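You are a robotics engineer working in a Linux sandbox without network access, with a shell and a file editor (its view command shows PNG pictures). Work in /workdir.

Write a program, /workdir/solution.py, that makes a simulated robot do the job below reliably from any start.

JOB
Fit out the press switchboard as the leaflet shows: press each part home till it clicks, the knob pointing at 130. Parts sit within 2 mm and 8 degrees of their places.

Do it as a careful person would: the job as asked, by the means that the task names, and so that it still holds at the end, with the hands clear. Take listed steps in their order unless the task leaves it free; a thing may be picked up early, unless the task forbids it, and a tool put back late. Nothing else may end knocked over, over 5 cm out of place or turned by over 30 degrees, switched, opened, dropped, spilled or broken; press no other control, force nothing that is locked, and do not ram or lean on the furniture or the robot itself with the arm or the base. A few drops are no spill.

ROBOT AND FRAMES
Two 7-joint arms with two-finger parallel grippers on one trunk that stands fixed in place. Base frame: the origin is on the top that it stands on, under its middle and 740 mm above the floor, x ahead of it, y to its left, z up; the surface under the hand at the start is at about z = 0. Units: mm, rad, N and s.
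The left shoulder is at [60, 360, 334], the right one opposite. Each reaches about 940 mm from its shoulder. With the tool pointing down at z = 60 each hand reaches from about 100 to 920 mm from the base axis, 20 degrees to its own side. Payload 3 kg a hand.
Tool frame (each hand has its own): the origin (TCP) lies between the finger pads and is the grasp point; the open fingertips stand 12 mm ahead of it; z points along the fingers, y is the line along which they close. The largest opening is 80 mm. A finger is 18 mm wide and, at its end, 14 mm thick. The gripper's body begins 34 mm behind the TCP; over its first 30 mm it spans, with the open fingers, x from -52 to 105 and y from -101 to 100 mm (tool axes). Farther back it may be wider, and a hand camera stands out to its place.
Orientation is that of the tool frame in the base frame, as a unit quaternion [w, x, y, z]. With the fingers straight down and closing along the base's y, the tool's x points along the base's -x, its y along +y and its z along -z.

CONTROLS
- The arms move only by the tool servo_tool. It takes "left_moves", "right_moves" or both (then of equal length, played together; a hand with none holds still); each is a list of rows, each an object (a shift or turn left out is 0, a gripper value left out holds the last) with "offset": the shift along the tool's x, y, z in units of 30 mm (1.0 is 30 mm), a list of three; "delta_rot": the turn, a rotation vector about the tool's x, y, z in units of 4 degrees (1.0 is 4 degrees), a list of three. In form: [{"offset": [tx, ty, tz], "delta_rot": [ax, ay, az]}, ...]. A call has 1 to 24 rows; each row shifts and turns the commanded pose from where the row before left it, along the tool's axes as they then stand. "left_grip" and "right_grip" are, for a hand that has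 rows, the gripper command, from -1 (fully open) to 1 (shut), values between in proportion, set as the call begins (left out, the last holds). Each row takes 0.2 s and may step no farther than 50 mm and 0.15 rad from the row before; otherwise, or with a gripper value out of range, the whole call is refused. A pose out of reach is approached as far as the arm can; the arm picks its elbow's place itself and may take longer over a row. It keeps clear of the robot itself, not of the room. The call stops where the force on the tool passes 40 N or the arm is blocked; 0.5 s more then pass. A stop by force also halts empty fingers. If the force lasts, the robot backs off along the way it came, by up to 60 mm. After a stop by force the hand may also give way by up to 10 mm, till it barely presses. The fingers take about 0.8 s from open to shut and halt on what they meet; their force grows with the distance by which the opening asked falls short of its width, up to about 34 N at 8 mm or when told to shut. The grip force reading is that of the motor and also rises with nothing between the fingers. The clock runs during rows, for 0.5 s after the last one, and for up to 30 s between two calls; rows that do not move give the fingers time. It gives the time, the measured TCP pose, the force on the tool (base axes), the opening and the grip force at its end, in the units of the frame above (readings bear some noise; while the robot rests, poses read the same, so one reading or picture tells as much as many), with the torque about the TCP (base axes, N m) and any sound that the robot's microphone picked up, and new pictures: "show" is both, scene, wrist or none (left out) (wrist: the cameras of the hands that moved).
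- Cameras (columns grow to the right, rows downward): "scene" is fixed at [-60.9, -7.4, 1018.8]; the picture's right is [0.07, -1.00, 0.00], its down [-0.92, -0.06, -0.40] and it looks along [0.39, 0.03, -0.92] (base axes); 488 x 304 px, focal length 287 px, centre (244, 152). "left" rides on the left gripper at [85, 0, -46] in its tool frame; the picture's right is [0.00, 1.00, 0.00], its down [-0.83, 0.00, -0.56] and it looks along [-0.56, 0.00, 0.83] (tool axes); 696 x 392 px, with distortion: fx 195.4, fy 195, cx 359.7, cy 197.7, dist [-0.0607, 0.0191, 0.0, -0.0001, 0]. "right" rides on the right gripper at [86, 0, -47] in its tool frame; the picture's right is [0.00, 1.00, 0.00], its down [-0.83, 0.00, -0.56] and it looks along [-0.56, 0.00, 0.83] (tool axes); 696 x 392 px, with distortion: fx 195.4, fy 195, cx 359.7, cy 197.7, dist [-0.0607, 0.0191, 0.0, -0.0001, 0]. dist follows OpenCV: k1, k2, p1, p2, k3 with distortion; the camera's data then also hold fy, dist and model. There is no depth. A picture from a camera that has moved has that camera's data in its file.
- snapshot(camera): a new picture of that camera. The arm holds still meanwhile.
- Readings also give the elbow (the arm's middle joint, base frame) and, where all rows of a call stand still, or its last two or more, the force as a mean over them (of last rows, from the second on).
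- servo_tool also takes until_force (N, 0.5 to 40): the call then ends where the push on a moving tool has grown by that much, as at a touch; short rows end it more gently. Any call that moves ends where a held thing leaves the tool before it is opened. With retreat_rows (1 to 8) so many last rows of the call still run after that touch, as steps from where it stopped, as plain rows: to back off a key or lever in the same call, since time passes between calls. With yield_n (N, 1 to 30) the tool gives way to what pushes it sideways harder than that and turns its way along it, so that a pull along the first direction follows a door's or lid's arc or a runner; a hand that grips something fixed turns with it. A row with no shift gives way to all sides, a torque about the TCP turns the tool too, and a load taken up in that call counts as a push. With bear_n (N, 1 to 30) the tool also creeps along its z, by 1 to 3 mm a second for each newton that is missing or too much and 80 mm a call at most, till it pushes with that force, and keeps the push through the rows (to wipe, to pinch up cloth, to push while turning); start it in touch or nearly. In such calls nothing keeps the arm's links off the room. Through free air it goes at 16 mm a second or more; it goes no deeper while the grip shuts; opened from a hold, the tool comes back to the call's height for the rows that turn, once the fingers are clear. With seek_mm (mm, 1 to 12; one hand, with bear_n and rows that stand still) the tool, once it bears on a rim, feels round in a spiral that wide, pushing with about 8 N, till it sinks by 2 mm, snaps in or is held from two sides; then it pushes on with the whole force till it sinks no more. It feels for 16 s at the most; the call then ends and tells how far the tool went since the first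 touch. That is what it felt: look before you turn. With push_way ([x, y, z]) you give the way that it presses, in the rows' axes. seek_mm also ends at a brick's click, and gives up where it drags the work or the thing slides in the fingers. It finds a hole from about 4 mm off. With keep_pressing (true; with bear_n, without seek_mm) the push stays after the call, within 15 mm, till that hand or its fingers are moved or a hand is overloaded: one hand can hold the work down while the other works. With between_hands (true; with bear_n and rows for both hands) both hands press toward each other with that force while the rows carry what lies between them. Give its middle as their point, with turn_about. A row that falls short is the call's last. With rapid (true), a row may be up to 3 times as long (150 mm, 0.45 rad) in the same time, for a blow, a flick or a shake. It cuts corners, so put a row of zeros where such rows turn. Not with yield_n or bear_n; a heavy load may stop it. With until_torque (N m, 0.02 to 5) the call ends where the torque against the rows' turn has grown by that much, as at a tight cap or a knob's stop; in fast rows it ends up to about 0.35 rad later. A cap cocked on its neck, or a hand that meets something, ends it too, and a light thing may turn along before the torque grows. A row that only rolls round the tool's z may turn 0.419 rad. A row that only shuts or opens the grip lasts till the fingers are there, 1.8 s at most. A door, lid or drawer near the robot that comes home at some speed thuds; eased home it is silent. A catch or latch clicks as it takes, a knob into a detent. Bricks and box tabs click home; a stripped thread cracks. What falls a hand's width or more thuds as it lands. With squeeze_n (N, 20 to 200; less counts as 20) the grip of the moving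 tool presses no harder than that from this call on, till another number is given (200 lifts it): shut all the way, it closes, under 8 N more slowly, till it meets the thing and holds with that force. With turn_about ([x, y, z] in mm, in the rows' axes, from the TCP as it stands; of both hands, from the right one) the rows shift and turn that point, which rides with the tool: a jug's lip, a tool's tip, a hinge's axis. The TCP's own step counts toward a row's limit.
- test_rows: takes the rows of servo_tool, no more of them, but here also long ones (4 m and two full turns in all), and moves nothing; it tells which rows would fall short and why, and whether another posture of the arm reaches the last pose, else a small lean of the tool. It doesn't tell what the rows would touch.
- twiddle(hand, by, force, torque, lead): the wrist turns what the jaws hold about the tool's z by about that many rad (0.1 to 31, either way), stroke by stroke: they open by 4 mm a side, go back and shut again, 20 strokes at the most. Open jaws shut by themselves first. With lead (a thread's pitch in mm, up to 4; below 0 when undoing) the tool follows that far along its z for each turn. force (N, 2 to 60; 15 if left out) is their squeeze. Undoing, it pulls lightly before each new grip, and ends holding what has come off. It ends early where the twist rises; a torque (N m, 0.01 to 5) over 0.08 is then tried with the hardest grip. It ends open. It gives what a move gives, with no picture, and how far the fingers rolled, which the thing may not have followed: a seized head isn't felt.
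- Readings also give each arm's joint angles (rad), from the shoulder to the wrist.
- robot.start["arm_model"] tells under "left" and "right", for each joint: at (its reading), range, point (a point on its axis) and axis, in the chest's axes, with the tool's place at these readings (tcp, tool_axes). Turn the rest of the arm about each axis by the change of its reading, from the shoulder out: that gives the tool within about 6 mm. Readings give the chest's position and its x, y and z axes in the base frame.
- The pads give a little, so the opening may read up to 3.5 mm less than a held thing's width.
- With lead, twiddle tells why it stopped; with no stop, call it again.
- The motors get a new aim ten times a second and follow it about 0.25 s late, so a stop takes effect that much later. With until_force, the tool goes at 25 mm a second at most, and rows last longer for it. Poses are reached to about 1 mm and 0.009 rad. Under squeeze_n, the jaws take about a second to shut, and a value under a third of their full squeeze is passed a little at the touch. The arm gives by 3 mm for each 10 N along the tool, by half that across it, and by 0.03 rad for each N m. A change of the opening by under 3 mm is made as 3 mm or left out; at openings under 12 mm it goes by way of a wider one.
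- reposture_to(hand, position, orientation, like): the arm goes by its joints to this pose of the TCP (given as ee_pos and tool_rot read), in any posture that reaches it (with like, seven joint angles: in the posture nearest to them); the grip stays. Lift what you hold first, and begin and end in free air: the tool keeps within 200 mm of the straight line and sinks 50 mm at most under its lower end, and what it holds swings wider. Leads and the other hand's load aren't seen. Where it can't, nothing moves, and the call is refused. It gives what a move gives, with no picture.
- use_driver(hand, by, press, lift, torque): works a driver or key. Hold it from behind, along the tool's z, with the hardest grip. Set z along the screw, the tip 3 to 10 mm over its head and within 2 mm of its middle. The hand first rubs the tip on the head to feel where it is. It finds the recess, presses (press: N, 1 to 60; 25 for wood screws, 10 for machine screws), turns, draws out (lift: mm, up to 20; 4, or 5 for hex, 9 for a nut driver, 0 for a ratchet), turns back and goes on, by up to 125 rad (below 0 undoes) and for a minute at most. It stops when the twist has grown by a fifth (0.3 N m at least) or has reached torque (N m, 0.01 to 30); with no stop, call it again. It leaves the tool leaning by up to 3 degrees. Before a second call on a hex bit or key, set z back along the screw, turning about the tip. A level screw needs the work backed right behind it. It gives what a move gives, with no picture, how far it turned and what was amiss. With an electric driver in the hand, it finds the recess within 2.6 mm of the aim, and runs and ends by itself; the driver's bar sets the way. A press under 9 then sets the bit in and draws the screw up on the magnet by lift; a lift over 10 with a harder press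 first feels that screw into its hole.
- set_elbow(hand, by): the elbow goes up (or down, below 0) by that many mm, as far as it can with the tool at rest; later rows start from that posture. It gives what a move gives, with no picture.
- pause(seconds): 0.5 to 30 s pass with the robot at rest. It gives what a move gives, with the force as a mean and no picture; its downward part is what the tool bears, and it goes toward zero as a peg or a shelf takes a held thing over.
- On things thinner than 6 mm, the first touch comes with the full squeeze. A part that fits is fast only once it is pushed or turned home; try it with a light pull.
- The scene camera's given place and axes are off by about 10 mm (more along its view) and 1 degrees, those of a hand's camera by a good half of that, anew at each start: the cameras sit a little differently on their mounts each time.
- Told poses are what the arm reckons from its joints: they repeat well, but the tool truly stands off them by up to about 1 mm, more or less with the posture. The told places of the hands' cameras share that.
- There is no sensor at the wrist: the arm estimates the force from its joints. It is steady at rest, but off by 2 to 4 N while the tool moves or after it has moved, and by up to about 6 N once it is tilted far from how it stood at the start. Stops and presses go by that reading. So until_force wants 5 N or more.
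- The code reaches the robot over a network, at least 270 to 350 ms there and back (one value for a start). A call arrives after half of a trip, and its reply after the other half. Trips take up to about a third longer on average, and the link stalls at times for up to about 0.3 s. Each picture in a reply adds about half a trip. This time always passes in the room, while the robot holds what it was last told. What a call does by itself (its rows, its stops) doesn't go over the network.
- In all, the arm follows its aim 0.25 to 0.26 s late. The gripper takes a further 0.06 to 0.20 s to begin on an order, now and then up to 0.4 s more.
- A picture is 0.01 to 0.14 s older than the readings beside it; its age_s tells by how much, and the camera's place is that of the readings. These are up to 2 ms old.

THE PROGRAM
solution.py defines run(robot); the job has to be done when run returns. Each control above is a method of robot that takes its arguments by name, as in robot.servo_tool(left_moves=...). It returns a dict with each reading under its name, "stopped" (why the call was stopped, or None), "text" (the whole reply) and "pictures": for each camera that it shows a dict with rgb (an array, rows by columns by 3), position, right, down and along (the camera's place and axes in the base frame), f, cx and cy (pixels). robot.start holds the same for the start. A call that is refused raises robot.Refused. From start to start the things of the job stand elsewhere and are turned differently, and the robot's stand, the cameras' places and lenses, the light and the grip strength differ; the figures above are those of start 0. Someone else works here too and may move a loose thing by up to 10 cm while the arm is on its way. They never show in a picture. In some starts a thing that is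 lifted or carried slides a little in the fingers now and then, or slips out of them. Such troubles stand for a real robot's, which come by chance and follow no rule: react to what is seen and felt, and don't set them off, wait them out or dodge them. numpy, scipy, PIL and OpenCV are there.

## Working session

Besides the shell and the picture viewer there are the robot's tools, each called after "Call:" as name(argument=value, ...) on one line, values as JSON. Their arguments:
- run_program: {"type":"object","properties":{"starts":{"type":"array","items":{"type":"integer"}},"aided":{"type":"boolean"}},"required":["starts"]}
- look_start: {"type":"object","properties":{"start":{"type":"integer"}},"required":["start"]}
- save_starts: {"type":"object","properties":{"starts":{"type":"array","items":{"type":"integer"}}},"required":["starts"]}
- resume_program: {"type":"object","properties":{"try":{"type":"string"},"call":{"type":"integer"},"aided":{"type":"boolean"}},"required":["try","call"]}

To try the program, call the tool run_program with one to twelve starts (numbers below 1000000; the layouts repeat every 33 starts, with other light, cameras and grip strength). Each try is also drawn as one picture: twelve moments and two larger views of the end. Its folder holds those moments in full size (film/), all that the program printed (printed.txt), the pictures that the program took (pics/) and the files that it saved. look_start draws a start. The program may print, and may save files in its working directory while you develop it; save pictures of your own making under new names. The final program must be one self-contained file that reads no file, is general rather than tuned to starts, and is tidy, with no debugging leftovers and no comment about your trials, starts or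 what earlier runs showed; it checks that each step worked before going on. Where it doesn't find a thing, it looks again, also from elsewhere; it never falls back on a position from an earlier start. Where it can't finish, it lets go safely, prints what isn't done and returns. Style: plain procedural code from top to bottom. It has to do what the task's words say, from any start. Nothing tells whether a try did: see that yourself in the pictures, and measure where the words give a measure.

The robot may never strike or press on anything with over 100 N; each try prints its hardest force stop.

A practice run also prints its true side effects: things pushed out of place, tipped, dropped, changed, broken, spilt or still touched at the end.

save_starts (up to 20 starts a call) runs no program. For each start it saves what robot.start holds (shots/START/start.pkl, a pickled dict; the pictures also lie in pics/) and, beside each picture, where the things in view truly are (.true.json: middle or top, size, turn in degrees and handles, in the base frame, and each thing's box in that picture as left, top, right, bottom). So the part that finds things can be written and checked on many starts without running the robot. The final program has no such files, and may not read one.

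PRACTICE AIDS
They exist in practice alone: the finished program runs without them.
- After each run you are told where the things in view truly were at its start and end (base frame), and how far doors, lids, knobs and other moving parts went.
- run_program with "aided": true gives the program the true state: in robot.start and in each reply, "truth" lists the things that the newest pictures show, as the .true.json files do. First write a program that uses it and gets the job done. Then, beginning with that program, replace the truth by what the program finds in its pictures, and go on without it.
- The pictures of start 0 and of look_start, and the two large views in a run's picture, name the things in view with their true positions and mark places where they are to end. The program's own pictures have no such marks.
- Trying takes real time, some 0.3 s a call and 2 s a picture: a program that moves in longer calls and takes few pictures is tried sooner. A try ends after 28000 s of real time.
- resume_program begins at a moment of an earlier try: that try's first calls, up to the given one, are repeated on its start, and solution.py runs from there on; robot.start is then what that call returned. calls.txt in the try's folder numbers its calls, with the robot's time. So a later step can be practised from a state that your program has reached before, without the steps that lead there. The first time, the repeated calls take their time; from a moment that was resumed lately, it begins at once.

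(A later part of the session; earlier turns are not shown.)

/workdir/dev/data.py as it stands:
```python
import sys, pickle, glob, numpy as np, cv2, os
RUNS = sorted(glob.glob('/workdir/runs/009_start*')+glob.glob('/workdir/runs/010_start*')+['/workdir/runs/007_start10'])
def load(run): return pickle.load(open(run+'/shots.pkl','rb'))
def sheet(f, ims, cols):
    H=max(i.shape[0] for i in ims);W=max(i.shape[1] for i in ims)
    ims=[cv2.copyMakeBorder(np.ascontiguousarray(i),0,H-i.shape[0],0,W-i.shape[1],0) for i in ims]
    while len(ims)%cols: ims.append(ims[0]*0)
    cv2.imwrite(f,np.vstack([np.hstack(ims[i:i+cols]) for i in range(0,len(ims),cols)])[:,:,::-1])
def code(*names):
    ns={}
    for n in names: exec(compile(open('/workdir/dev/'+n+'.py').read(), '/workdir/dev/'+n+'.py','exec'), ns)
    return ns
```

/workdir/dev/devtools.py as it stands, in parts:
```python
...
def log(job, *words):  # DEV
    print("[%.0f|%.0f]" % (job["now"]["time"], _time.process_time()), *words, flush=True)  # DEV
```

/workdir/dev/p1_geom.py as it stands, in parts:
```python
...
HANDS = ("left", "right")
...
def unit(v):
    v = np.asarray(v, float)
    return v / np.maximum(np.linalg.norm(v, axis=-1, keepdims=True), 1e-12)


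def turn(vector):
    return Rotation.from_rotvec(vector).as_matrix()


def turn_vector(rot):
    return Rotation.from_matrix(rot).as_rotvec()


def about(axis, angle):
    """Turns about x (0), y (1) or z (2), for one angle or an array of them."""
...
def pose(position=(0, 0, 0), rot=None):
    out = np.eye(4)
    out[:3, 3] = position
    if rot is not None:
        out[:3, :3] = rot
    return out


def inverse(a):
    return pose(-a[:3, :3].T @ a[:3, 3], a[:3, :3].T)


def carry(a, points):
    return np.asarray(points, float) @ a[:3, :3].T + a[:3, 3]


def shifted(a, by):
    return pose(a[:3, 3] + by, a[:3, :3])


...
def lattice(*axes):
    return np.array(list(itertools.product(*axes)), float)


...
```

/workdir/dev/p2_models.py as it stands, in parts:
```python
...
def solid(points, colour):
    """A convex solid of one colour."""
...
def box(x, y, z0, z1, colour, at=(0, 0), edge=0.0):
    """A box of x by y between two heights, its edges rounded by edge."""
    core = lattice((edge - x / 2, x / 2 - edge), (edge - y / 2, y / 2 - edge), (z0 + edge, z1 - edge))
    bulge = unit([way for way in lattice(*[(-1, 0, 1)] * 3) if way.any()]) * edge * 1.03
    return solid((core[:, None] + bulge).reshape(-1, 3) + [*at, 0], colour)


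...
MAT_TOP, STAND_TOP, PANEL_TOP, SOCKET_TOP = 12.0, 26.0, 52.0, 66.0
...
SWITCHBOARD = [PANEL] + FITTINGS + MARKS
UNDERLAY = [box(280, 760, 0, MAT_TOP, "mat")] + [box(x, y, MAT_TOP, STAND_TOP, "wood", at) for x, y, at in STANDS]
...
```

View /workdir/tmp/m1.png

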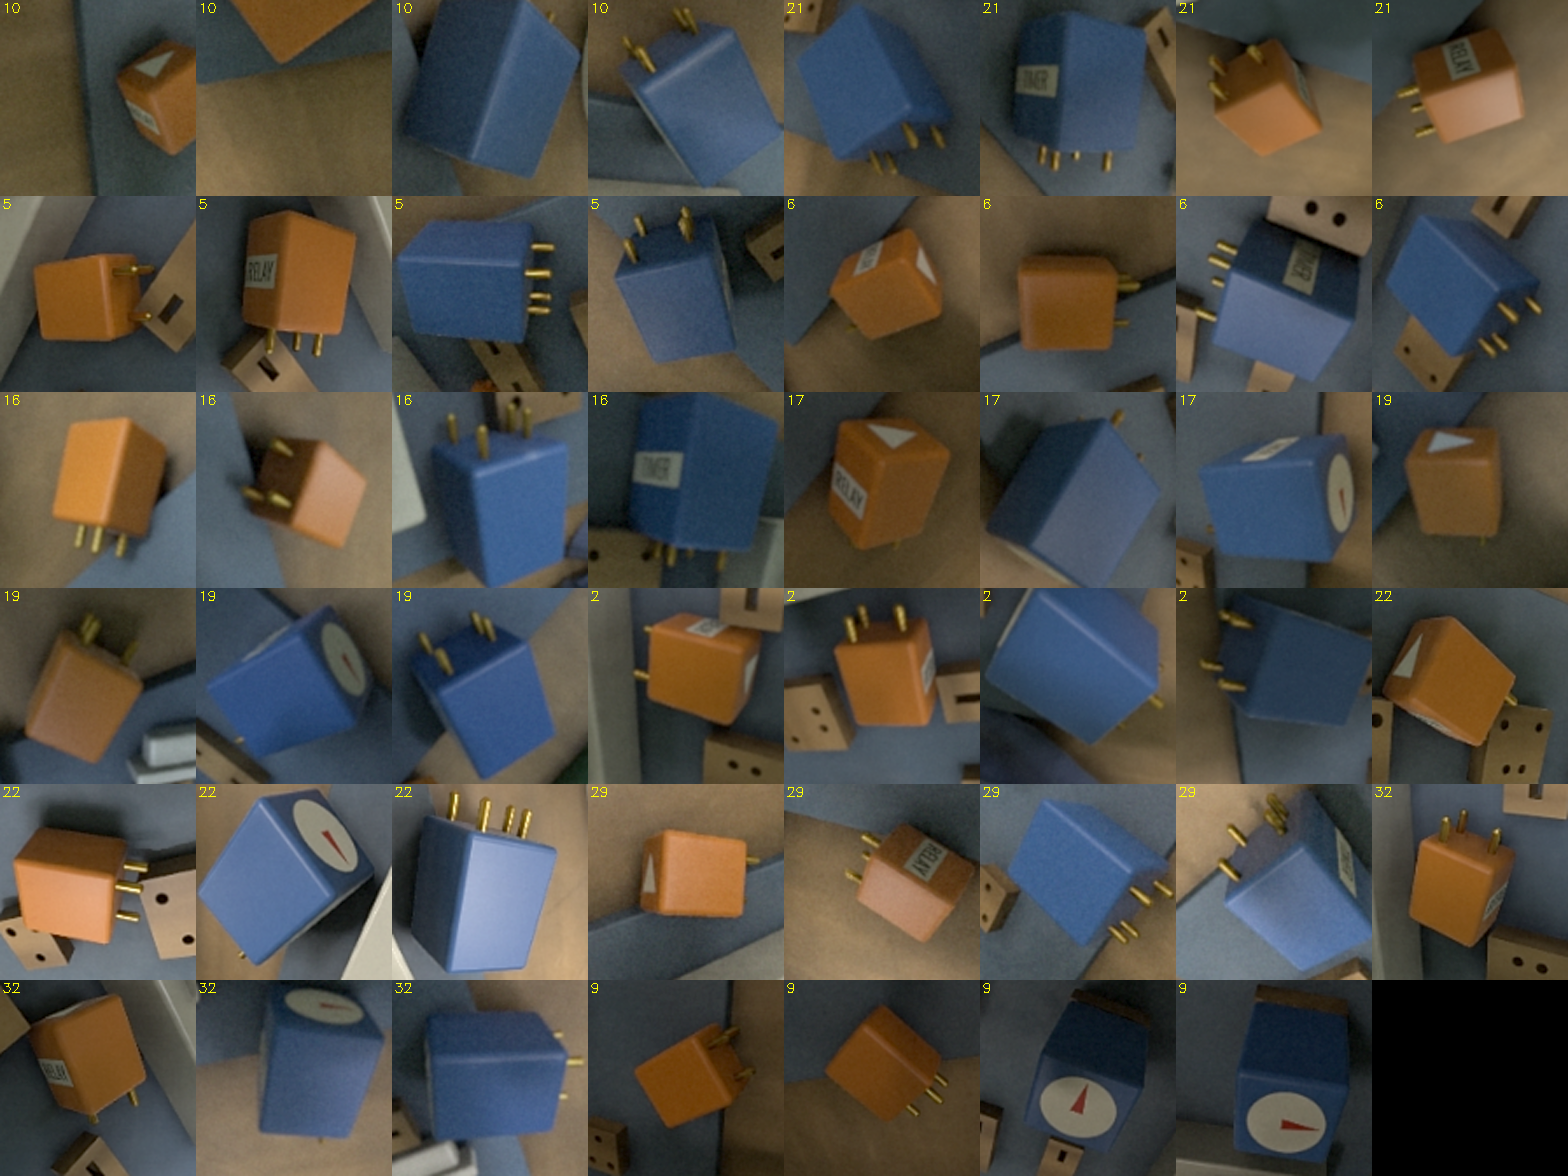

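View /workdir/tmp/m.png

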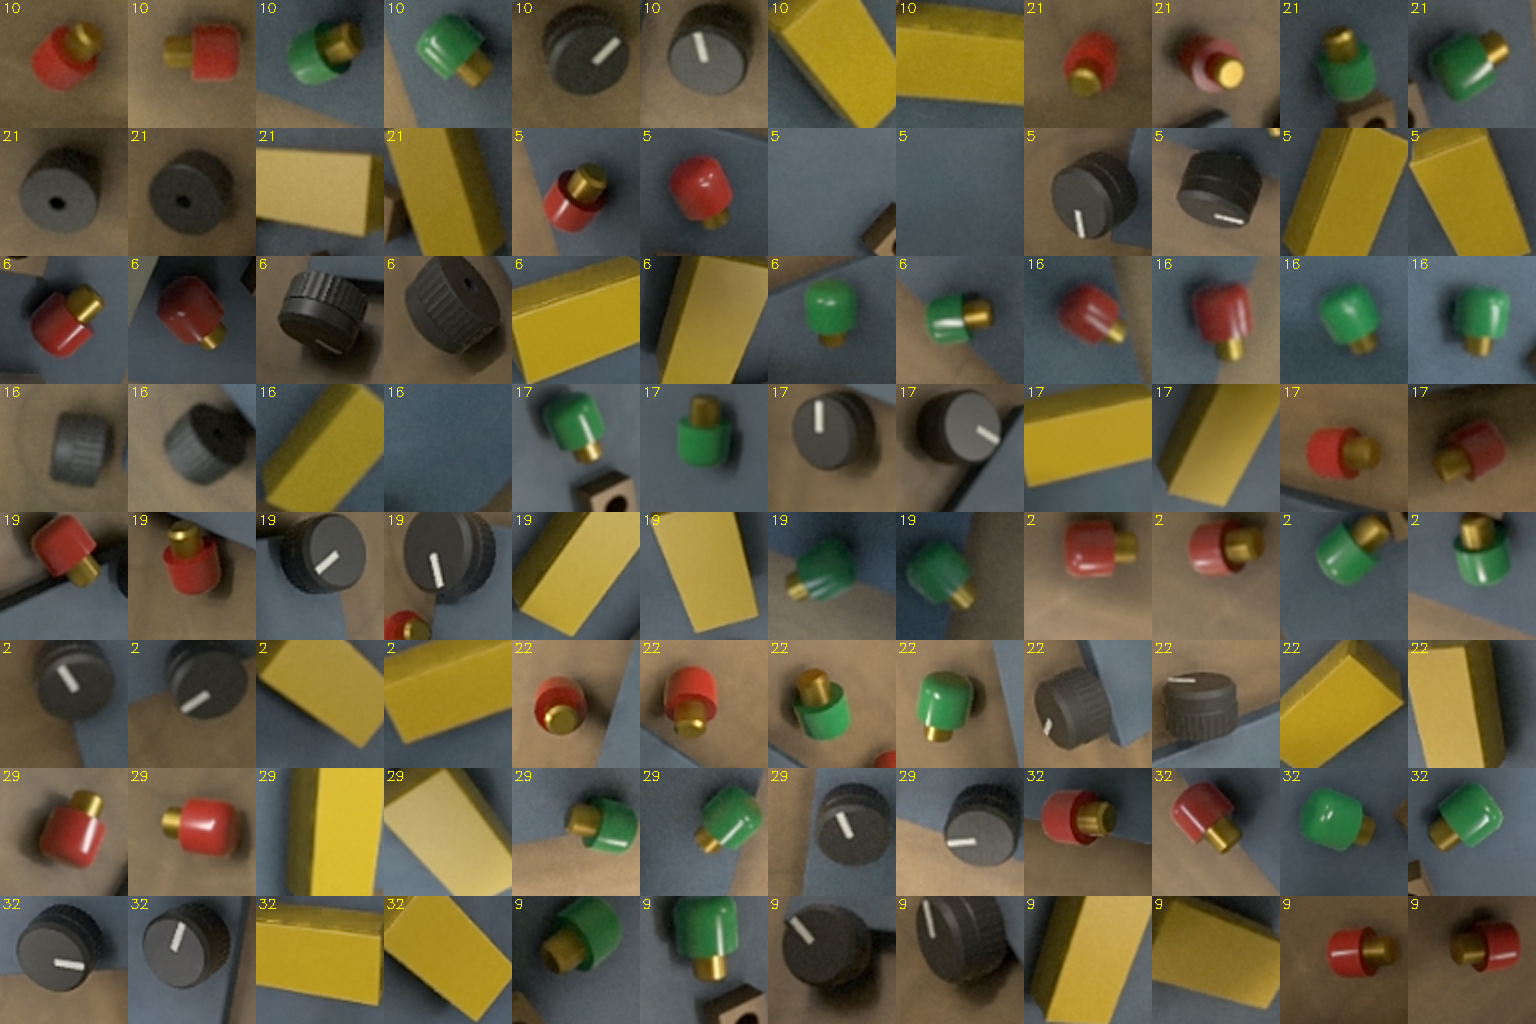

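```bash
cd /workdir && cat > dev/p4_vision.py <<'E'


# ---------------------------------------------------------------- pictures

COLOURS = {"panel": (150, 152, 140), "white": (185, 185, 175), "label": (160, 160, 145), "mat": (62, 80, 98),
           "wood": (130, 98, 65), "brown": (95, 58, 42), "brass": (150, 115, 40), "hole": (22, 20, 17),
           "orange": (180, 95, 35), "blue": (45, 80, 135), "red": (170, 35, 30), "green": (25, 125, 60),
           "black": (48, 48, 47), "yellow": (190, 150, 30), "hand": (120, 120, 115)}
TONE_AXES = np.array([[0.12, 0.12, 0.12], [0.7, 0, -0.7], [-0.5, 1, -0.5]], np.float32).T
TABLE = box(900, 2400, -30, 0, "wood")
FINGER = [solid(lattice((-9, 9), (0, 14), (-6, 12)), "hand"),
          solid(np.vstack([lattice((-9.5, 9.5), (0, 15), [-6]), lattice((-10.5, 10.5), (12, 26), [-25])]), "hand"),
          solid(np.vstack([lattice((-11, 11), (12, 27), [-25]), lattice((-11, 11), (0, 27), [-36])]), "hand")]


def tone(rgb):
    """Brightness (given little weight), red against blue and green against both, on a log scale."""
    return np.log(np.asarray(rgb, np.float32) + 8) @ TONE_AXES


TONES = {name: tone(rgb) for name, rgb in COLOURS.items()}


def make_view(hand, picture, tool, width):
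    axes = np.column_stack([picture["right"], picture["down"], picture["along"]])
    return {"hand": hand, "rgb": picture["rgb"].astype(np.float32), "tool": tool, "width": width,
            "told": pose(picture["position"], turn(turn_vector(axes))), "bend": picture["dist"][:2],
            "focal": np.array([picture["f"], picture["fy"]]), "centre": np.array([picture["cx"], picture["cy"]])}


def camera_of(job, view):
    return view["told"] @ job["mount"][view["hand"]]


def bend(view, flat):
    square = np.minimum((flat * flat).sum(-1, keepdims=True), 6)
    return 1 + view["bend"][0] * square + view["bend"][1] * square * square


def project(view, camera, points):
    local = (np.asarray(points, float) - camera[:3, 3]) @ camera[:3, :3]
    flat = local[..., :2] / np.maximum(local[..., 2:], 1)
    return flat * bend(view, flat) * view["focal"] + view["centre"]


def rays_through(view, camera, pixels):
    flat = seen = (pixels - view["centre"]) / view["focal"]
    for _ in range(6):
        flat = seen / bend(view, flat)
    return unit(np.concatenate([flat, np.ones_like(flat[..., :1])], -1)) @ camera[:3, :3].T


def in_picture(view, pixels, margin=2):
    return np.all((pixels > margin) & (pixels < np.array(view["rgb"].shape[1::-1]) - 1 - margin), axis=-1)


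def sample(image, pixels):
    return cv2.remap(image, np.clip(pixels, -9, 9999).astype(np.float32), None, cv2.INTER_LINEAR,
                     borderMode=cv2.BORDER_REPLICATE)


def fingers_of(view):
    return [(FINGER, view["tool"] @ pose([0, side * view["width"] / 2, 0], about(2, (side < 0) * np.pi)))
            for side in (-1, 1)]


def cast(groups, eye, rays):
    """For each ray, the distance to the first solid that it meets and that solid's number (-1 for none)."""
    depth, hit, first = np.full(len(rays), np.inf), np.full(len(rays), -1), 0
    for shapes, frame in groups:
        start, ways = (eye - frame[:3, 3]) @ frame[:3, :3], rays @ frame[:3, :3]
        towards = np.array([shape["middle"] for shape in shapes]) - start
        spare = (towards ** 2).sum(1) - [shape["radius"] ** 2 for shape in shapes]
        close = np.maximum(towards @ ways.T, 0) ** 2 > spare[:, None]
        for k in np.nonzero(close.any(1))[0]:
            which, planes = np.nonzero(close[k])[0], shapes[k]["planes"]
            rate = planes[:, :3] @ ways[which].T + 1e-12
            reach = -(planes[:, :3] @ start + planes[:, 3])[:, None] / rate
            enter, leave = np.where(rate < 0, reach, -np.inf).max(0), np.where(rate > 0, reach, np.inf).min(0)
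            nearer = (enter < leave) & (enter > 0) & (enter < depth[which])
            depth[which[nearer]], hit[which[nearer]] = enter[nearer], first + k
        first += len(shapes)
    return depth, hit


# ---------------------------------------------------------------- fitting shapes to edges

def outline(view, camera, shapes, frame, others, spacing):
    """Points on the visible outlines of some solids, with the change of tone that is expected across them."""
    found = []
    for number, shape in enumerate(shapes):
        points = carry(frame, shape["points"])
        local = (points - camera[:3, 3]) @ camera[:3, :3]
        if local[:, 2].min() < 10:
            continue
        flat = local[:, :2] / local[:, 2:] * view["focal"]
        order = cv2.convexHull(flat.astype(np.float32), returnPoints=False)[:, 0]
        order = np.append(order, order[0])
        run = np.append(0, np.cumsum(np.linalg.norm(np.diff(flat[order], axis=0), axis=1)))
        count = int(np.clip(run[-1] / spacing, 8, 120))
        marks = (np.arange(count) + 0.5) * run[-1] / count
        side = np.searchsorted(run, marks) - 1
        share = ((marks - run[side]) / (run[side + 1] - run[side]))[:, None]
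        a, b = points[order[side]], points[order[side + 1]]
        found.append(np.column_stack([a + (b - a) * share, unit(b - a), np.full((count, 2), (number, run[-1] / count))]))
    found = np.vstack(found) if found else np.zeros((0, 8))
    points, number = found[:, :3], found[:, 6].astype(int)
    pixels = project(view, camera, points)
    normals = unit(project(view, camera, points + 0.05 * found[:, 3:6]) - pixels)[:, ::-1] * [1, -1]
    groups = [(shapes, frame)] + fingers_of(view) + others
    colours = np.array([shape["colour"] for solids, _ in groups for shape in solids] + ["wood"])
    probes = pixels + normals * np.array([-0.6, 1.2, -3.5, 3.5])[:, None, None]
    depth, hit = (v.reshape(4, -1) for v in cast(groups, camera[:3, 3], rays_through(view, camera, probes).reshape(-1, 3)))
    distance = np.linalg.norm(points - camera[:3, 3], axis=1)
    covered = (colours[hit] == "hand") & (depth < distance + 3)
    keep = (hit[0] == number) & (colours[hit[1]] != colours[number]) & ~covered.any(0) & in_picture(view, pixels, 4)
    keep &= (depth[1] > distance - 4) & (colours[hit[1]] != "hand")
    tones = np.array([TONES[colour] for colour in colours])
    return {"points": points[keep], "pixels": pixels[keep], "normals": normals[keep], "number": number[keep],
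            "length": found[keep, 7], "change": (tones[number] - tones[hit[1]])[keep]}


def find_edges(view, edge, reach):
    """How far out along each normal the expected edge is found, and how clearly (0 to 1)."""
    steps = np.arange(-2 * reach - 4, 2 * reach + 4.1) / 2
    along = edge["normals"][:, None, ::-1] * [0.7, -0.7]
    places = edge["pixels"][:, None] + edge["normals"][:, None] * steps[:, None]
    profile = (sample(view["rgb"], places + along) + sample(view["rgb"], places - along)) / 2
    tones = tone(profile)
    change = tones[:, :-4] - tones[:, 4:]
    size = np.linalg.norm(change, axis=2)
    likeness = np.maximum((change * unit(edge["change"])[:, None]).sum(2) / (size + 1e-6), 0)
    strength = size * likeness
    peak = (strength[:, 1:-1] >= strength[:, :-2]) & (strength[:, 1:-1] >= strength[:, 2:])
    clear = (likeness * size / (size + 0.04 + 0.1 * np.linalg.norm(edge["change"], axis=1)[:, None]))[:, 1:-1] * peak
    best = (clear * np.exp(-0.35 * (steps[3:-3] / reach) ** 2)).argmax(1)
    rows = np.arange(len(best))[:, None]
    drop = (profile[:, :-4] - profile[:, 4:])[rows, best[:, None] + np.arange(3)]
    before, at, after = (drop * unit(drop[:, 1])[:, None]).sum(2).T
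    fine = np.clip((after - before) / np.maximum(2 * (2 * at - before - after), 1e-3), -1, 1)
    return steps[3:-3][best] + fine / 2, clear[rows[:, 0], best]


def nudged(frame, change, centre):
    rot = turn(change[3:])
    return pose(centre + rot @ (frame[:3, 3] - centre) + change[:3], rot @ frame[:3, :3])


def fit(job, views, shapes, frame, others, reaches, prior=None, spread=(30, 30, 30, 1, 1, 1), calibrate=False):
    """Move some solids onto their edges in the views, searching so many pixels wide in each round.

    The pose is drawn toward the prior with the given spread along the prior's axes. With calibrate, the mount
    of the views' camera is corrected too. Returns the pose, the share of the outline found and the evidence.
    """
    prior = frame if prior is None else prior
    firm = np.kron(np.eye(2), prior[:3, :3].T) / np.array(spread, float)[:, None]
    slips = np.zeros((len(views), 3))
    size = 12 + 3 * len(views)
    for reach in reaches:
        rows, errors, clarity, lengths = [np.zeros((0, size))], [[]], [[]], [[]]
        for k, view in enumerate(views):
            camera = shifted(camera_of(job, view), slips[k])
            edge = outline(view, camera, shapes, frame, others, 2 + reach / 3)
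            if not len(edge["points"]):
                continue
            offset, clear = find_edges(view, edge, reach)
            moved = project(view, camera, edge["points"][:, None] + 0.1 * np.eye(3)) - edge["pixels"][:, None]
            slope = (moved * edge["normals"][:, None]).sum(2) / 0.1
            row = np.zeros((len(offset), size))
            row[:, :3], row[:, 3:6] = slope, np.cross(edge["points"] - frame[:3, 3], slope)
            if calibrate:
                row[:, 6:9] = -slope @ camera[:3, :3]
                row[:, 9:12] = -np.cross(edge["points"] - camera[:3, 3], slope) @ camera[:3, :3]
            row[:, 12 + 3 * k:15 + 3 * k] = -slope
            for pile, values in ((rows, row), (errors, offset), (clarity, clear), (lengths, edge["length"])):
                pile.append(values)
        rows, errors, clarity, lengths = (np.concatenate(pile) for pile in (rows, errors, clarity, lengths))
        mount = job["mount"][views[0]["hand"]]
        ties = np.diag([0] * 6 + [1 / 7, 1 / 7, 1 / 14, 80, 80, 80] + [1 / 0.4] * slips.size)
        ties[:6, :6] = firm
        strayed = ties @ np.concatenate([frame[:3, 3] - prior[:3, 3], turn_vector(frame[:3, :3] @ prior[:3, :3].T),
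                                         mount[:3, 3], turn_vector(mount[:3, :3]), slips.ravel()])
        change = np.zeros(size)
        for tolerance in np.maximum(reach * np.array([0.6, 0.4, 0.3, 0.2, 0.15]), 0.5):
            weight = lengths * clarity / (1 + ((errors - rows @ change) / tolerance) ** 2) ** 2
            change = np.linalg.solve(rows.T @ (rows * weight[:, None]) + ties.T @ ties,
                                     rows.T @ (errors * weight) - ties.T @ strayed)
        frame = nudged(frame, change[:6], frame[:3, 3])
        slips += change[12:].reshape(-1, 3)
        if calibrate:
            job["mount"][views[0]["hand"]] = mount @ pose(change[6:9], turn(change[9:12]))
    agreed = clarity * np.exp(-((errors - rows @ change) / 1.0) ** 2)
    return frame, (agreed * lengths).sum() / (lengths.sum() + 20), ((agreed - 0.3) * lengths).sum()


# ---------------------------------------------------------------- the switchboard

def spot_board(job, view):
    """The switchboard's rough pose, by matching its look from above to a picture, and how well it matches."""
    grid = lattice(np.arange(-160, 161, 4), np.arange(-260, 261, 4), [0]).reshape(81, 131, 3)
    shapes = SWITCHBOARD + UNDERLAY + [TABLE]
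    eye = np.array([0, 0, 1e4])
    hit = cast([(shapes, pose())], eye, unit(grid.reshape(-1, 3) - eye))[1]
    pattern = np.array([TONES[shape["colour"]] for shape in shapes])[hit].reshape(grid.shape)
    tones, camera = tone(cv2.GaussianBlur(view["rgb"], (0, 0), 1)), camera_of(job, view)
    steps = np.arange(-640, 641, 4.0)
    field = np.stack([*np.meshgrid(steps, steps, indexing="ij"), np.zeros((len(steps),) * 2)], -1)
    found = []
    for yaw in np.radians(np.arange(-180, 180, 4)):
        frame = pose([camera[0, 3], camera[1, 3], PANEL_TOP - 8], about(2, yaw))
        match = cv2.matchTemplate(sample(tones, project(view, camera, carry(frame, field))), pattern, cv2.TM_CCOEFF_NORMED)
        row, column = np.unravel_index(match.argmax(), match.shape)
        found.append((match.max(), pose(carry(frame, field[row + 40, column + 65]) * [1, 1, 0], frame[:3, :3])))
    return max(found, key=lambda entry: entry[0])[::-1]
E
cat > dev/vt.py <<'E'
import sys; sys.path.insert(0,'/workdir/dev')
from data import *
import time
np.set_printoptions(precision=2,suppress=True,linewidth=170)
globals().update(NS:=code('p1_geom','devtools','p2_models','p3_arm','p4_vision'))
def views_of(run):
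    out=[]
    for s in load(run):
        v=make_view(s['hand'],s['pic'],s['tool'],s['width']); v['tag']=s['tag']; v['truth']=s['truth']; out.append(v)
    return out
def blank(): return dict(mount={h:pose() for h in HANDS},board=None,board_for={},parts=[],clutter=[],now={'time':0},held=dict.fromkeys(HANDS))
def overlay(job,view,shapes,frame,others,half=None,sc=2,reach=2,at=None,text=''):
    cam=camera_of(job,view); e=outline(view,cam,shapes,frame,others,2.5)
    im=(255*(view['rgb']/255)**0.75).astype(np.uint8); o=np.zeros(2)
    if half:
        c=np.round(project(view,cam,frame[:3,3] if at is None else at)); o=c-half
        im=cv2.getRectSubPix(im,(2*half+1,2*half+1),(float(c[0]),float(c[1])))
    im=cv2.resize(im,None,fx=sc,fy=sc,interpolation=cv2.INTER_CUBIC)
    if len(e['points']):
        off,cl=find_edges(view,e,reach)
        for p,a,b in zip(e['pixels'],off,cl):
            q=np.round((p-o+.5)*sc-.5).astype(int)
            cv2.circle(im,(int(q[0]),int(q[1])),0 if sc<3 else 1,(0,255,255) if abs(a)<0.7 and b>.25 else (255,0,255),-1)
    cv2.putText(im,text,(2,12),0,0.42,(255,255,0),1)
    return im
E
cat > tmp/cal.py <<'E'
import sys; sys.path.insert(0,'/workdir/dev')
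from vt import *
CAL={}
for run in RUNS:
    V=views_of(run); job=blank(); t=time.time()
    B,m=spot_board(job,V[0]); t1=time.time()-t
    tr=[t for t in V[0]['truth'] if t['name'] in('press switchboard','electrical parts board')][0]['centre']
    print(run[-9:],'spot %.2f'%m,B[:2,3]-tr[:2],np.degrees(turn_vector(B[:3,:3])[2]).round(),'%.1fs'%t1)
    for h in ('right','left'):
        vs=[v for v in V if v['hand']==h and v['tag'] in('first','survey','calib')]
        B0=B
        for n in range(1,len(vs)+1):
            B,share,ev=fit(job,vs[:n],SWITCHBOARD,B,[(UNDERLAY+[TABLE],B)],(12,8,5,3) if n<len(vs) else (8,5,3,2,2),prior=pose(B0[:3,3]*[1,1,0],about(2,turn_vector(B0[:3,:3])[2])),spread=(20,20,3,.003,.003,.1),calibrate=True)
        m=job['mount'][h]; job['board_for'][h]=B
        print('   ',h,len(vs),'share %.2f'%share,'B',B[:3,3]-[*tr[:2],0],np.degrees(turn_vector(B[:3,:3])),'mount',m[:3,3],np.degrees(turn_vector(m[:3,:3])),'%.1fs'%(time.time()-t))
    job['board']=job['board_for']['right']
    CAL[run]=job
pickle.dump(CAL,open('/workdir/tmp/cal.pkl','wb'))
E
python3 tmp/cal.py
```

```text
7_start10 spot 0.61 [-12.7  -5.8] 0.0 1.5s
    right 6 share 0.53 B [0.95 0.24 0.72] [0.01 0.17 0.09] mount [-2.61  3.68  9.61] [-0.17 -0.06  0.24] 2.1s
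    left 3 share 0.57 B [-0.83 -0.29 -0.25] [-0.01  0.13  0.06] mount [ 0.45 -3.9   7.51] [ 0.28 -0.4   0.16] 2.2s
9_start21 spot 0.53 [-4.2 -5.7] 0.0 1.3s
    right 6 share 0.52 B [0.74 1.   1.89] [-0.06  0.13  0.25] mount [ 1.81  0.74 -0.65] [-0.42 -0.29 -0.46] 1.9s
    left 4 share 0.55 B [ 0.01 -1.08  0.38] [-0.02  0.    0.08] mount [6.31 4.48 2.1 ] [0.73 0.14 0.07] 2.2s
09_start5 spot 0.63 [-6.7 -4.6] 0.0 1.4s
    right 6 share 0.56 B [ 0.34 -0.31  0.69] [0.03 0.13 0.07] mount [-0.74 -0.61  2.66] [ 0.01  0.1  -0.52] 2.0s
    left 3 share 0.55 B [-1.34  0.7  -0.27] [ 0.07  0.13 -0.  ] mount [ 1.66  6.84 -8.  ] [-0.02  0.39 -0.75] 2.2s
09_start6 spot 0.48 [-0.24  9.17] -4.0 1.2s
    right 6 share 0.56 B [-0.12  0.26  0.38] [-0.04  0.14 -0.1 ] mount [-2.41  0.91  8.15] [-0.08  0.37 -0.52] 1.8s
    left 5 share 0.50 B [-0.4  -0.13  0.58] [ 0.05  0.31 -0.02] mount [  1.63   2.88 -12.43] [ 0.07 -0.36 -0.06] 2.2s
0_start16 spot 0.54 [-4.3 -4.5] 0.0 1.4s
    right 6 share 0.45 B [1.25 0.15 0.95] [0.06 0.01 0.12] mount [-4.18  1.55 -4.46] [ 0.16  0.02 -0.02] 1.9s
    left 3 share 0.54 B [-0.48  0.56 -0.04] [ 0.01 -0.06 -0.09] mount [3.59 3.69 4.67] [-0.19  0.53  0.51] 2.0s
0_start17 spot 0.46 [-1.  -8.6] 0.0 1.3s
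    right 6 share 0.49 B [ 0.11 -0.92  0.21] [-0.07  0.12 -0.09] mount [ 0.43  7.25 -3.88] [-0.16 -0.2  -0.31] 1.8s
    left 5 share 0.49 B [-0.53  0.54  0.41] [-0.07  0.19  0.1 ] mount [ 0.11 -1.26 -0.66] [ 0.51  0.37 -0.56] 2.2s
0_start19 spot 0.44 [ -2.  -12.9] 0.0 1.2s
    right 6 share 0.54 B [-0.63 -0.32  0.7 ] [-0.05  0.07  0.05] mount [-1.15  4.96  0.39] [-1.16  0.04  0.14] 1.7s
    left 5 share 0.48 B [ 0.56  1.03 -0.1 ] [0.01 0.16 0.07] mount [ 2.63 -1.58 -1.2 ] [-0.26  1.04 -0.36] 2.1s
10_start2 spot 0.48 [ -4.1 -15.9] 0.0 1.2s
    right 6 share 0.51 B [ 1.07 -0.14  0.85] [-0.03  0.09  0.06] mount [-4.34  9.08  3.68] [-0.73  0.21 -0.51] 1.7s
    left 3 share 0.52 B [-0.81 -0.24  0.46] [-0.04  0.12  0.09] mount [ 1.02  5.67 -4.31] [-0.01  0.08 -0.12] 1.9s
0_start22 spot 0.52 [-1.6 -6.5] 0.0 1.2s
    right 6 share 0.57 B [-0.37 -0.37  0.75] [ 0.02  0.09 -0.12] mount [ 5.1  -1.08 -3.83] [-0.17  0.21  0.53] 1.7s
    left 4 share 0.57 B [-0.65  1.32 -0.45] [ 0.17 -0.04 -0.21] mount [-2.85  8.52 -4.75] [-0.27  1.1  -0.07] 2.0s
0_start29 spot 0.49 [-0.7  9.2] 0.0 1.2s
    right 6 share 0.53 B [0.24 0.59 0.92] [ 0.05  0.08 -0.02] mount [-6.08  0.68  9.8 ] [-0.05  0.79  0.32] 1.7s
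    left 5 share 0.53 B [ 0.09 -0.77  0.02] [0.05 0.11 0.1 ] mount [-8.92  1.56 -4.68] [-0.55 -0.07 -0.33] 2.1s
0_start32 spot 0.39 [ 1.27 84.74] -176.0 1.2s
    right 6 share 0.18 B [ 1.62 82.67  1.6 ] [  0.09   0.03 180.  ] mount [3.25 4.74 1.94] [-0.39 -0.3  -0.33] 1.7s
    left 3 share 0.15 B [-3.87 85.65 -5.03] [  -0.08    0.28 -179.92] mount [1.59 0.13 1.36] [ 0.94 -0.09 -0.54] 1.9s
10_start9 spot 0.47 [ 5.44 27.54] -4.0 1.3s
    right 6 share 0.54 B [-1.35  0.19  0.67] [0.01 0.05 0.1 ] mount [-0.39  3.7   8.  ] [-0.23  0.53 -1.03] 1.9s
    left 5 share 0.56 B [ 1.03  0.36 -0.28] [0.06 0.1  0.1 ] mount [ -6.72   3.76 -10.88] [-0.3   0.06 -0.42] 2.3s
```

```bash
cd /workdir && sed -i 's/np.radians(np.arange(-180, 180, 4))/np.radians(np.arange(-40, 41, 2))/' dev/p4_vision.py && python3 tmp/cal.py | grep -A2 start32 && cat > tmp/b.py <<'E'
import sys; sys.path.insert(0,'/workdir/dev')
from vt import *
CAL=pickle.load(open('/workdir/tmp/cal.pkl','rb'))
ims=[]
for run,i in ((RUNS[2],3),(RUNS[8],2),(RUNS[8],4),(RUNS[3],4)):
    V=views_of(run); job=CAL[run]; v=V[i]; B=job['board_for'][v['hand']]
    ims.append(overlay(job,v,SWITCHBOARD,B,[(UNDERLAY+[TABLE],B)],130,3,at=carry(B,[0,0,60])))
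sheet('/workdir/tmp/m.png',ims,2)
E
python3 tmp/b.py
```

```text
0_start32 spot 0.39 [ 1.66 72.4 ] 2.0 0.6s
    right 6 share 0.20 B [ 1.5  75.67  0.5 ] [ 0.05 -0.07  0.02] mount [2.9  4.36 3.35] [-0.39 -0.19 -0.34] 1.1s
    left 3 share 0.18 B [-1.91 67.17 -3.66] [-0.46  0.15  0.36] mount [ 0.11 -1.96  0.6 ] [-0.44 -0.53 -0.35] 1.3s
```

View /workdir/tmp/m.png

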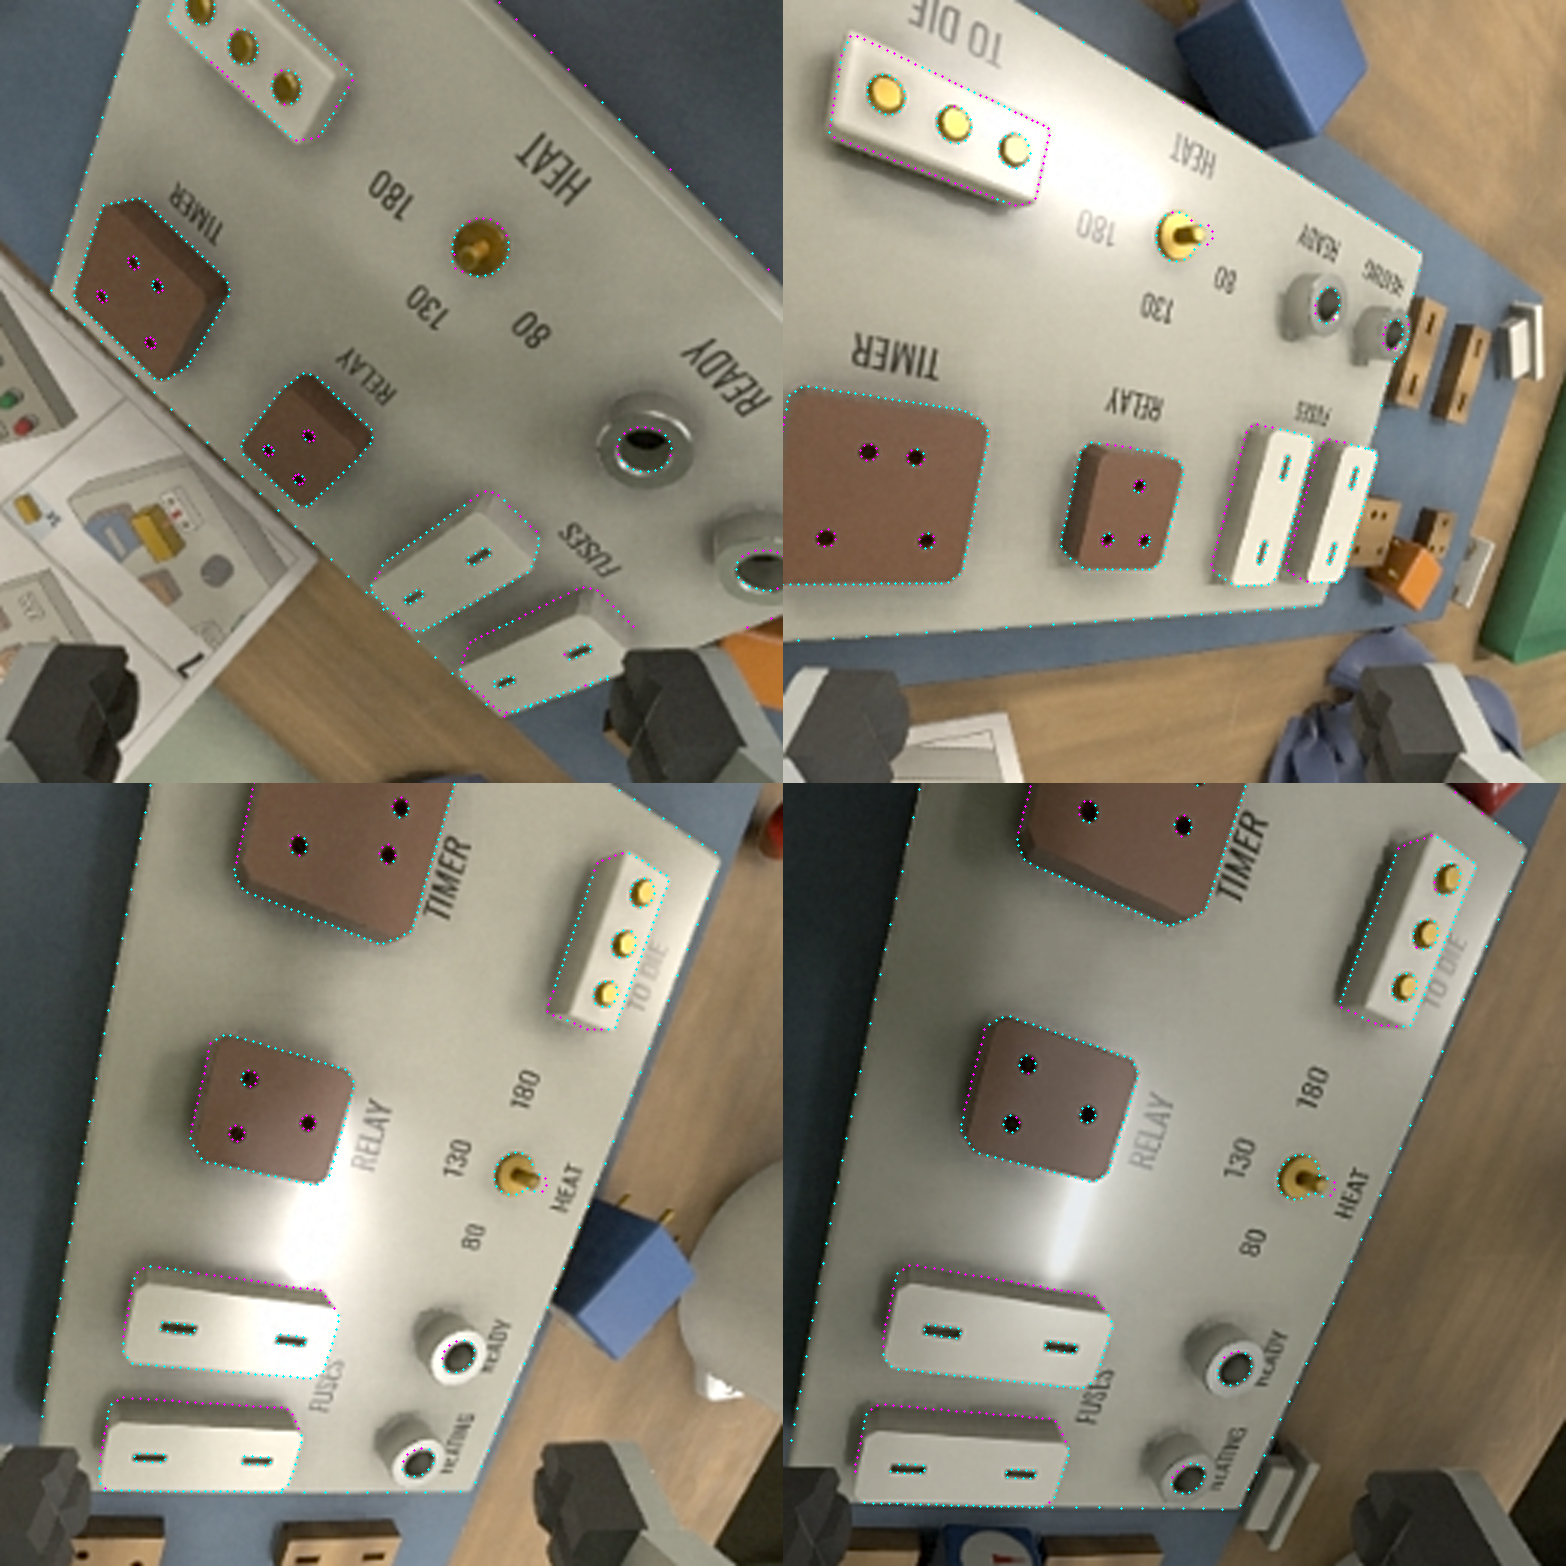

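```bash
cd /workdir && cat >> dev/vt.py <<'E'
def tweak_rows(job,view,shapes,frame,others,acc,slip=np.zeros(3)):
    """accumulate per-solid affine corrections: dx,dy,size x,size y,z0,z1"""
    cam=shifted(camera_of(job,view),slip); e=outline(view,cam,shapes,frame,others,2)
    if not len(e['points']): return
    off,cl=find_edges(view,e,3)
    slope=((project(view,cam,e['points'][:,None]+.1*np.eye(3))-e['pixels'][:,None])*e['normals'][:,None]).sum(2)/.1@frame[:3,:3]
    P=carry(inverse(frame),e['points'])
    for k,s in enumerate(shapes):
        m=(e['number']==k)&(cl>.2)
        lo,hi=s['points'].min(0),s['points'].max(0); u=(P[m]-lo)/(hi-lo); g=slope[m]
        acc.setdefault(k,[]).append(np.column_stack([g[:,0],g[:,1],g[:,0]*(u[:,0]-.5),g[:,1]*(u[:,1]-.5),g[:,2]*(1-u[:,2]),g[:,2]*u[:,2],off[m],cl[m]]))
def tweak_report(shapes,acc):
    for k,s in enumerate(shapes):
        A=np.vstack(acc[k]); lo,hi=s['points'].min(0),s['points'].max(0)
        if len(A)<20: continue
        J=A[:,:6].copy(); flat=hi[2]-lo[2]<1.1
        if flat: J[:,5]+=J[:,4]; J[:,4]=0
        x=np.zeros(6)
        for tol in (2,1.5,1,.7,.5,.5,.5):
            w=A[:,7]/(1+((A[:,6]-J@x)/tol)**2)**2; x=np.linalg.solve(J.T@(J*w[:,None])+np.eye(6)*.5,J.T@(w*A[:,6]))
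        print('%2d %-6s n=%5d at'%(k,s['colour'],len(A)),(lo+hi)[:2]/2+x[:2],'size',(hi-lo)[:2]+x[2:4],'z',np.array([lo[2],hi[2]])+x[4:],'  d',x,'mad %.2f'%np.median(abs(A[:,6]-J@x)))
E
cat > tmp/c.py <<'E'
import sys; sys.path.insert(0,'/workdir/dev')
from vt import *
CAL=pickle.load(open('/workdir/tmp/cal.pkl','rb')); acc={}; acc2={}
for run in RUNS:
    if 'start32' in run and len(sys.argv)<2: continue
    job=CAL[run]
    for v in views_of(run):
        if v['tag']=='calib':
            B=job['board_for'][v['hand']]
            B,_,_=fit(job,[v],SWITCHBOARD,B,[(UNDERLAY+[TABLE],B)],(3,2),spread=(.5,.5,.5,.001,.001,.001))
            tweak_rows(job,v,SWITCHBOARD,B,[(UNDERLAY+[TABLE],B)],acc)
            tweak_rows(job,v,UNDERLAY,B,[(SWITCHBOARD+[TABLE],B)],acc2)
tweak_report(SWITCHBOARD,acc); tweak_report(UNDERLAY,acc2)
V=views_of([r for r in RUNS if 'start32' in r][0]); cv2.imwrite('/workdir/tmp/m.png',V[0]['rgb'][:,:,::-1])
E
python3 tmp/c.py
```

```text
 0 panel  n= 7684 at [0.01 0.01] size [190.28 280.15] z [10.86 52.06]   d [ 0.01  0.01  0.1  -0.03  1.95 -0.03] mad 0.08
 1 white  n= 6375 at [39.95 62.06] size [67.65 27.61] z [52.32 66.01]   d [-0.05  0.06 -0.35 -0.39  0.32  0.01] mad 0.19
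 2 white  n= 6151 at [ 40.   112.04] size [67.73 27.82] z [56.65 66.11]   d [-0.    0.04 -0.27 -0.18  4.65  0.11] mad 0.23
 3 brown  n= 5691 at [ 44.94 -10.06] size [41.98 36.02] z [52.35 65.35]   d [-0.06 -0.06 -0.02  0.02  0.35 -0.65] mad 0.17
 4 brown  n= 7276 at [ 44.91 -92.01] size [49.75 49.8 ] z [52.06 65.89]   d [-0.09 -0.01 -0.25 -0.2   0.06 -0.11] mad 0.21
 5 white  n= 5866 at [-52.18 -92.42] size [21.33 49.89] z [51.97 65.65]   d [-0.18 -0.42  1.27 -0.17 -0.   -0.38] mad 0.31
 6 brass  n=  557 at [-51.9  -10.01] size [5.09 5.82] z [52.   64.92]   d [ 0.1  -0.01 -0.94 -0.2   0.   -4.08] mad 0.43
 8 panel  n=  149 at [-48.47 112.23] size [24.83 23.99] z [52.   65.19]   d [-0.47  0.23  0.73 -0.11  0.    0.19] mad 0.34
 9 hole   n=  968 at [20.86 62.05] size [10.54  2.87] z [65.5  65.97]   d [-0.14  0.05  0.04 -0.13  0.   -0.13] mad 0.12
10 hole   n=  956 at [58.83 62.03] size [10.61  2.88] z [65.5  66.06]   d [-0.17  0.03  0.11 -0.12  0.   -0.04] mad 0.12
11 hole   n= 1035 at [ 20.99 112.05] size [10.69  2.94] z [65.5  66.02]   d [-0.01  0.05  0.19 -0.06  0.   -0.08] mad 0.15
12 hole   n= 1011 at [ 58.95 112.05] size [10.61  2.92] z [65.5  66.05]   d [-0.05  0.05  0.11 -0.08  0.   -0.05] mad 0.15
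13 hole   n=  402 at [54.86 -2.01] size [4.03 4.04] z [65.5  66.53]   d [-0.14 -0.01 -0.48 -0.25  0.    0.43] mad 0.52
14 hole   n=  429 at [ 54.77 -17.9 ] size [4.06 3.7 ] z [65.5  66.13]   d [-0.23  0.1  -0.45 -0.59  0.    0.03] mad 0.53
15 hole   n=  426 at [ 34.87 -10.06] size [4.07 3.85] z [65.5  66.38]   d [-0.13 -0.06 -0.44 -0.44  0.    0.28] mad 0.46
16 hole   n=  429 at [ 56.63 -78.99] size [3.18 2.82] z [65.5  66.22]   d [-0.37  0.01 -1.33 -1.47  0.    0.12] mad 0.50
17 hole   n=  390 at [  56.55 -104.87] size [3.18 2.99] z [65.5  66.31]   d [-0.45  0.13 -1.33 -1.3   0.    0.21] mad 0.51
18 hole   n=  422 at [ 32.61 -85.98] size [3.16 2.89] z [65.5  66.05]   d [-0.39  0.02 -1.35 -1.4   0.   -0.05] mad 0.46
19 hole   n=  447 at [ 32.65 -98.02] size [3.24 3.06] z [65.5 66.2]   d [-0.35 -0.02 -1.27 -1.23  0.    0.1 ] mad 0.56
20 hole   n= 1707 at [-48.38  62.12] size [13.03 13.3 ] z [64.5  65.48]   d [-0.38  0.12 -1.03 -0.76  0.    0.38] mad 0.28
21 hole   n= 1757 at [-48.02 112.19] size [13.87 13.67] z [64.5  65.77]   d [-0.02  0.19 -0.19 -0.39  0.    0.67] mad 0.36
22 brass  n= 1657 at [-51.92 -10.05] size [14.71 15.18] z [51.33 54.53]   d [ 0.08 -0.05 -1.36 -0.88 -0.67  0.53] mad 0.32
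23 brass  n= 1172 at [ -52.32 -107.94] size [8.24 8.22] z [66.36 67.31]   d [-0.32  0.06  0.1   0.08  0.36 -0.69] mad 0.29
24 brass  n= 1128 at [-52.3  -91.95] size [8.18 8.18] z [66.33 67.46]   d [-0.3   0.05  0.04  0.04  0.33 -0.54] mad 0.29
25 brass  n= 1113 at [-52.38 -75.99] size [8.11 7.97] z [66.18 67.37]   d [-0.38  0.01 -0.03 -0.17  0.18 -0.63] mad 0.29
 0 mat    n= 2313 at [-0.07 -0.01] size [279.62 761.07] z [ 0.   10.79]   d [-0.07 -0.01 -0.38  1.07  0.   -1.21] mad 0.24
 1 wood   n= 1752 at [ 60.15 300.92] size [35.88 29.05] z [11.66 25.62]   d [ 0.15  0.92 -0.12 -0.95 -0.34 -0.38] mad 0.29
 2 wood   n= 3057 at [ 60.23 210.13] size [44.21 43.94] z [12.4  25.85]   d [ 0.23  0.13  0.21 -0.06  0.4  -0.15] mad 0.25
 3 wood   n= 3822 at [-55.07 204.92] size [63.48 25.86] z [12.73 25.95]   d [-0.07 -0.08 -0.52 -0.14  0.73 -0.05] mad 0.19
 4 wood   n= 2951 at [-55.02 270.14] size [63.18 24.99] z [12.35 25.97]   d [-0.02  0.14 -0.82 -1.01  0.35 -0.03] mad 0.24
 5 wood   n= 1645 at [ -65.06 -199.93] size [23.12 23.36] z [12.37 26.09]   d [-0.06  0.07 -0.88 -0.64  0.37  0.09] mad 0.20
 6 wood   n= 1305 at [ -65.03 -259.81] size [23.22 23.37] z [12.54 26.14]   d [-0.03  0.19 -0.78 -0.63  0.54  0.14] mad 0.23[ WARN:0@2.387] global loadsave.cpp:1063 imwrite_ Unsupported depth image for selected encoder is fallbacked to CV_8U.
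```

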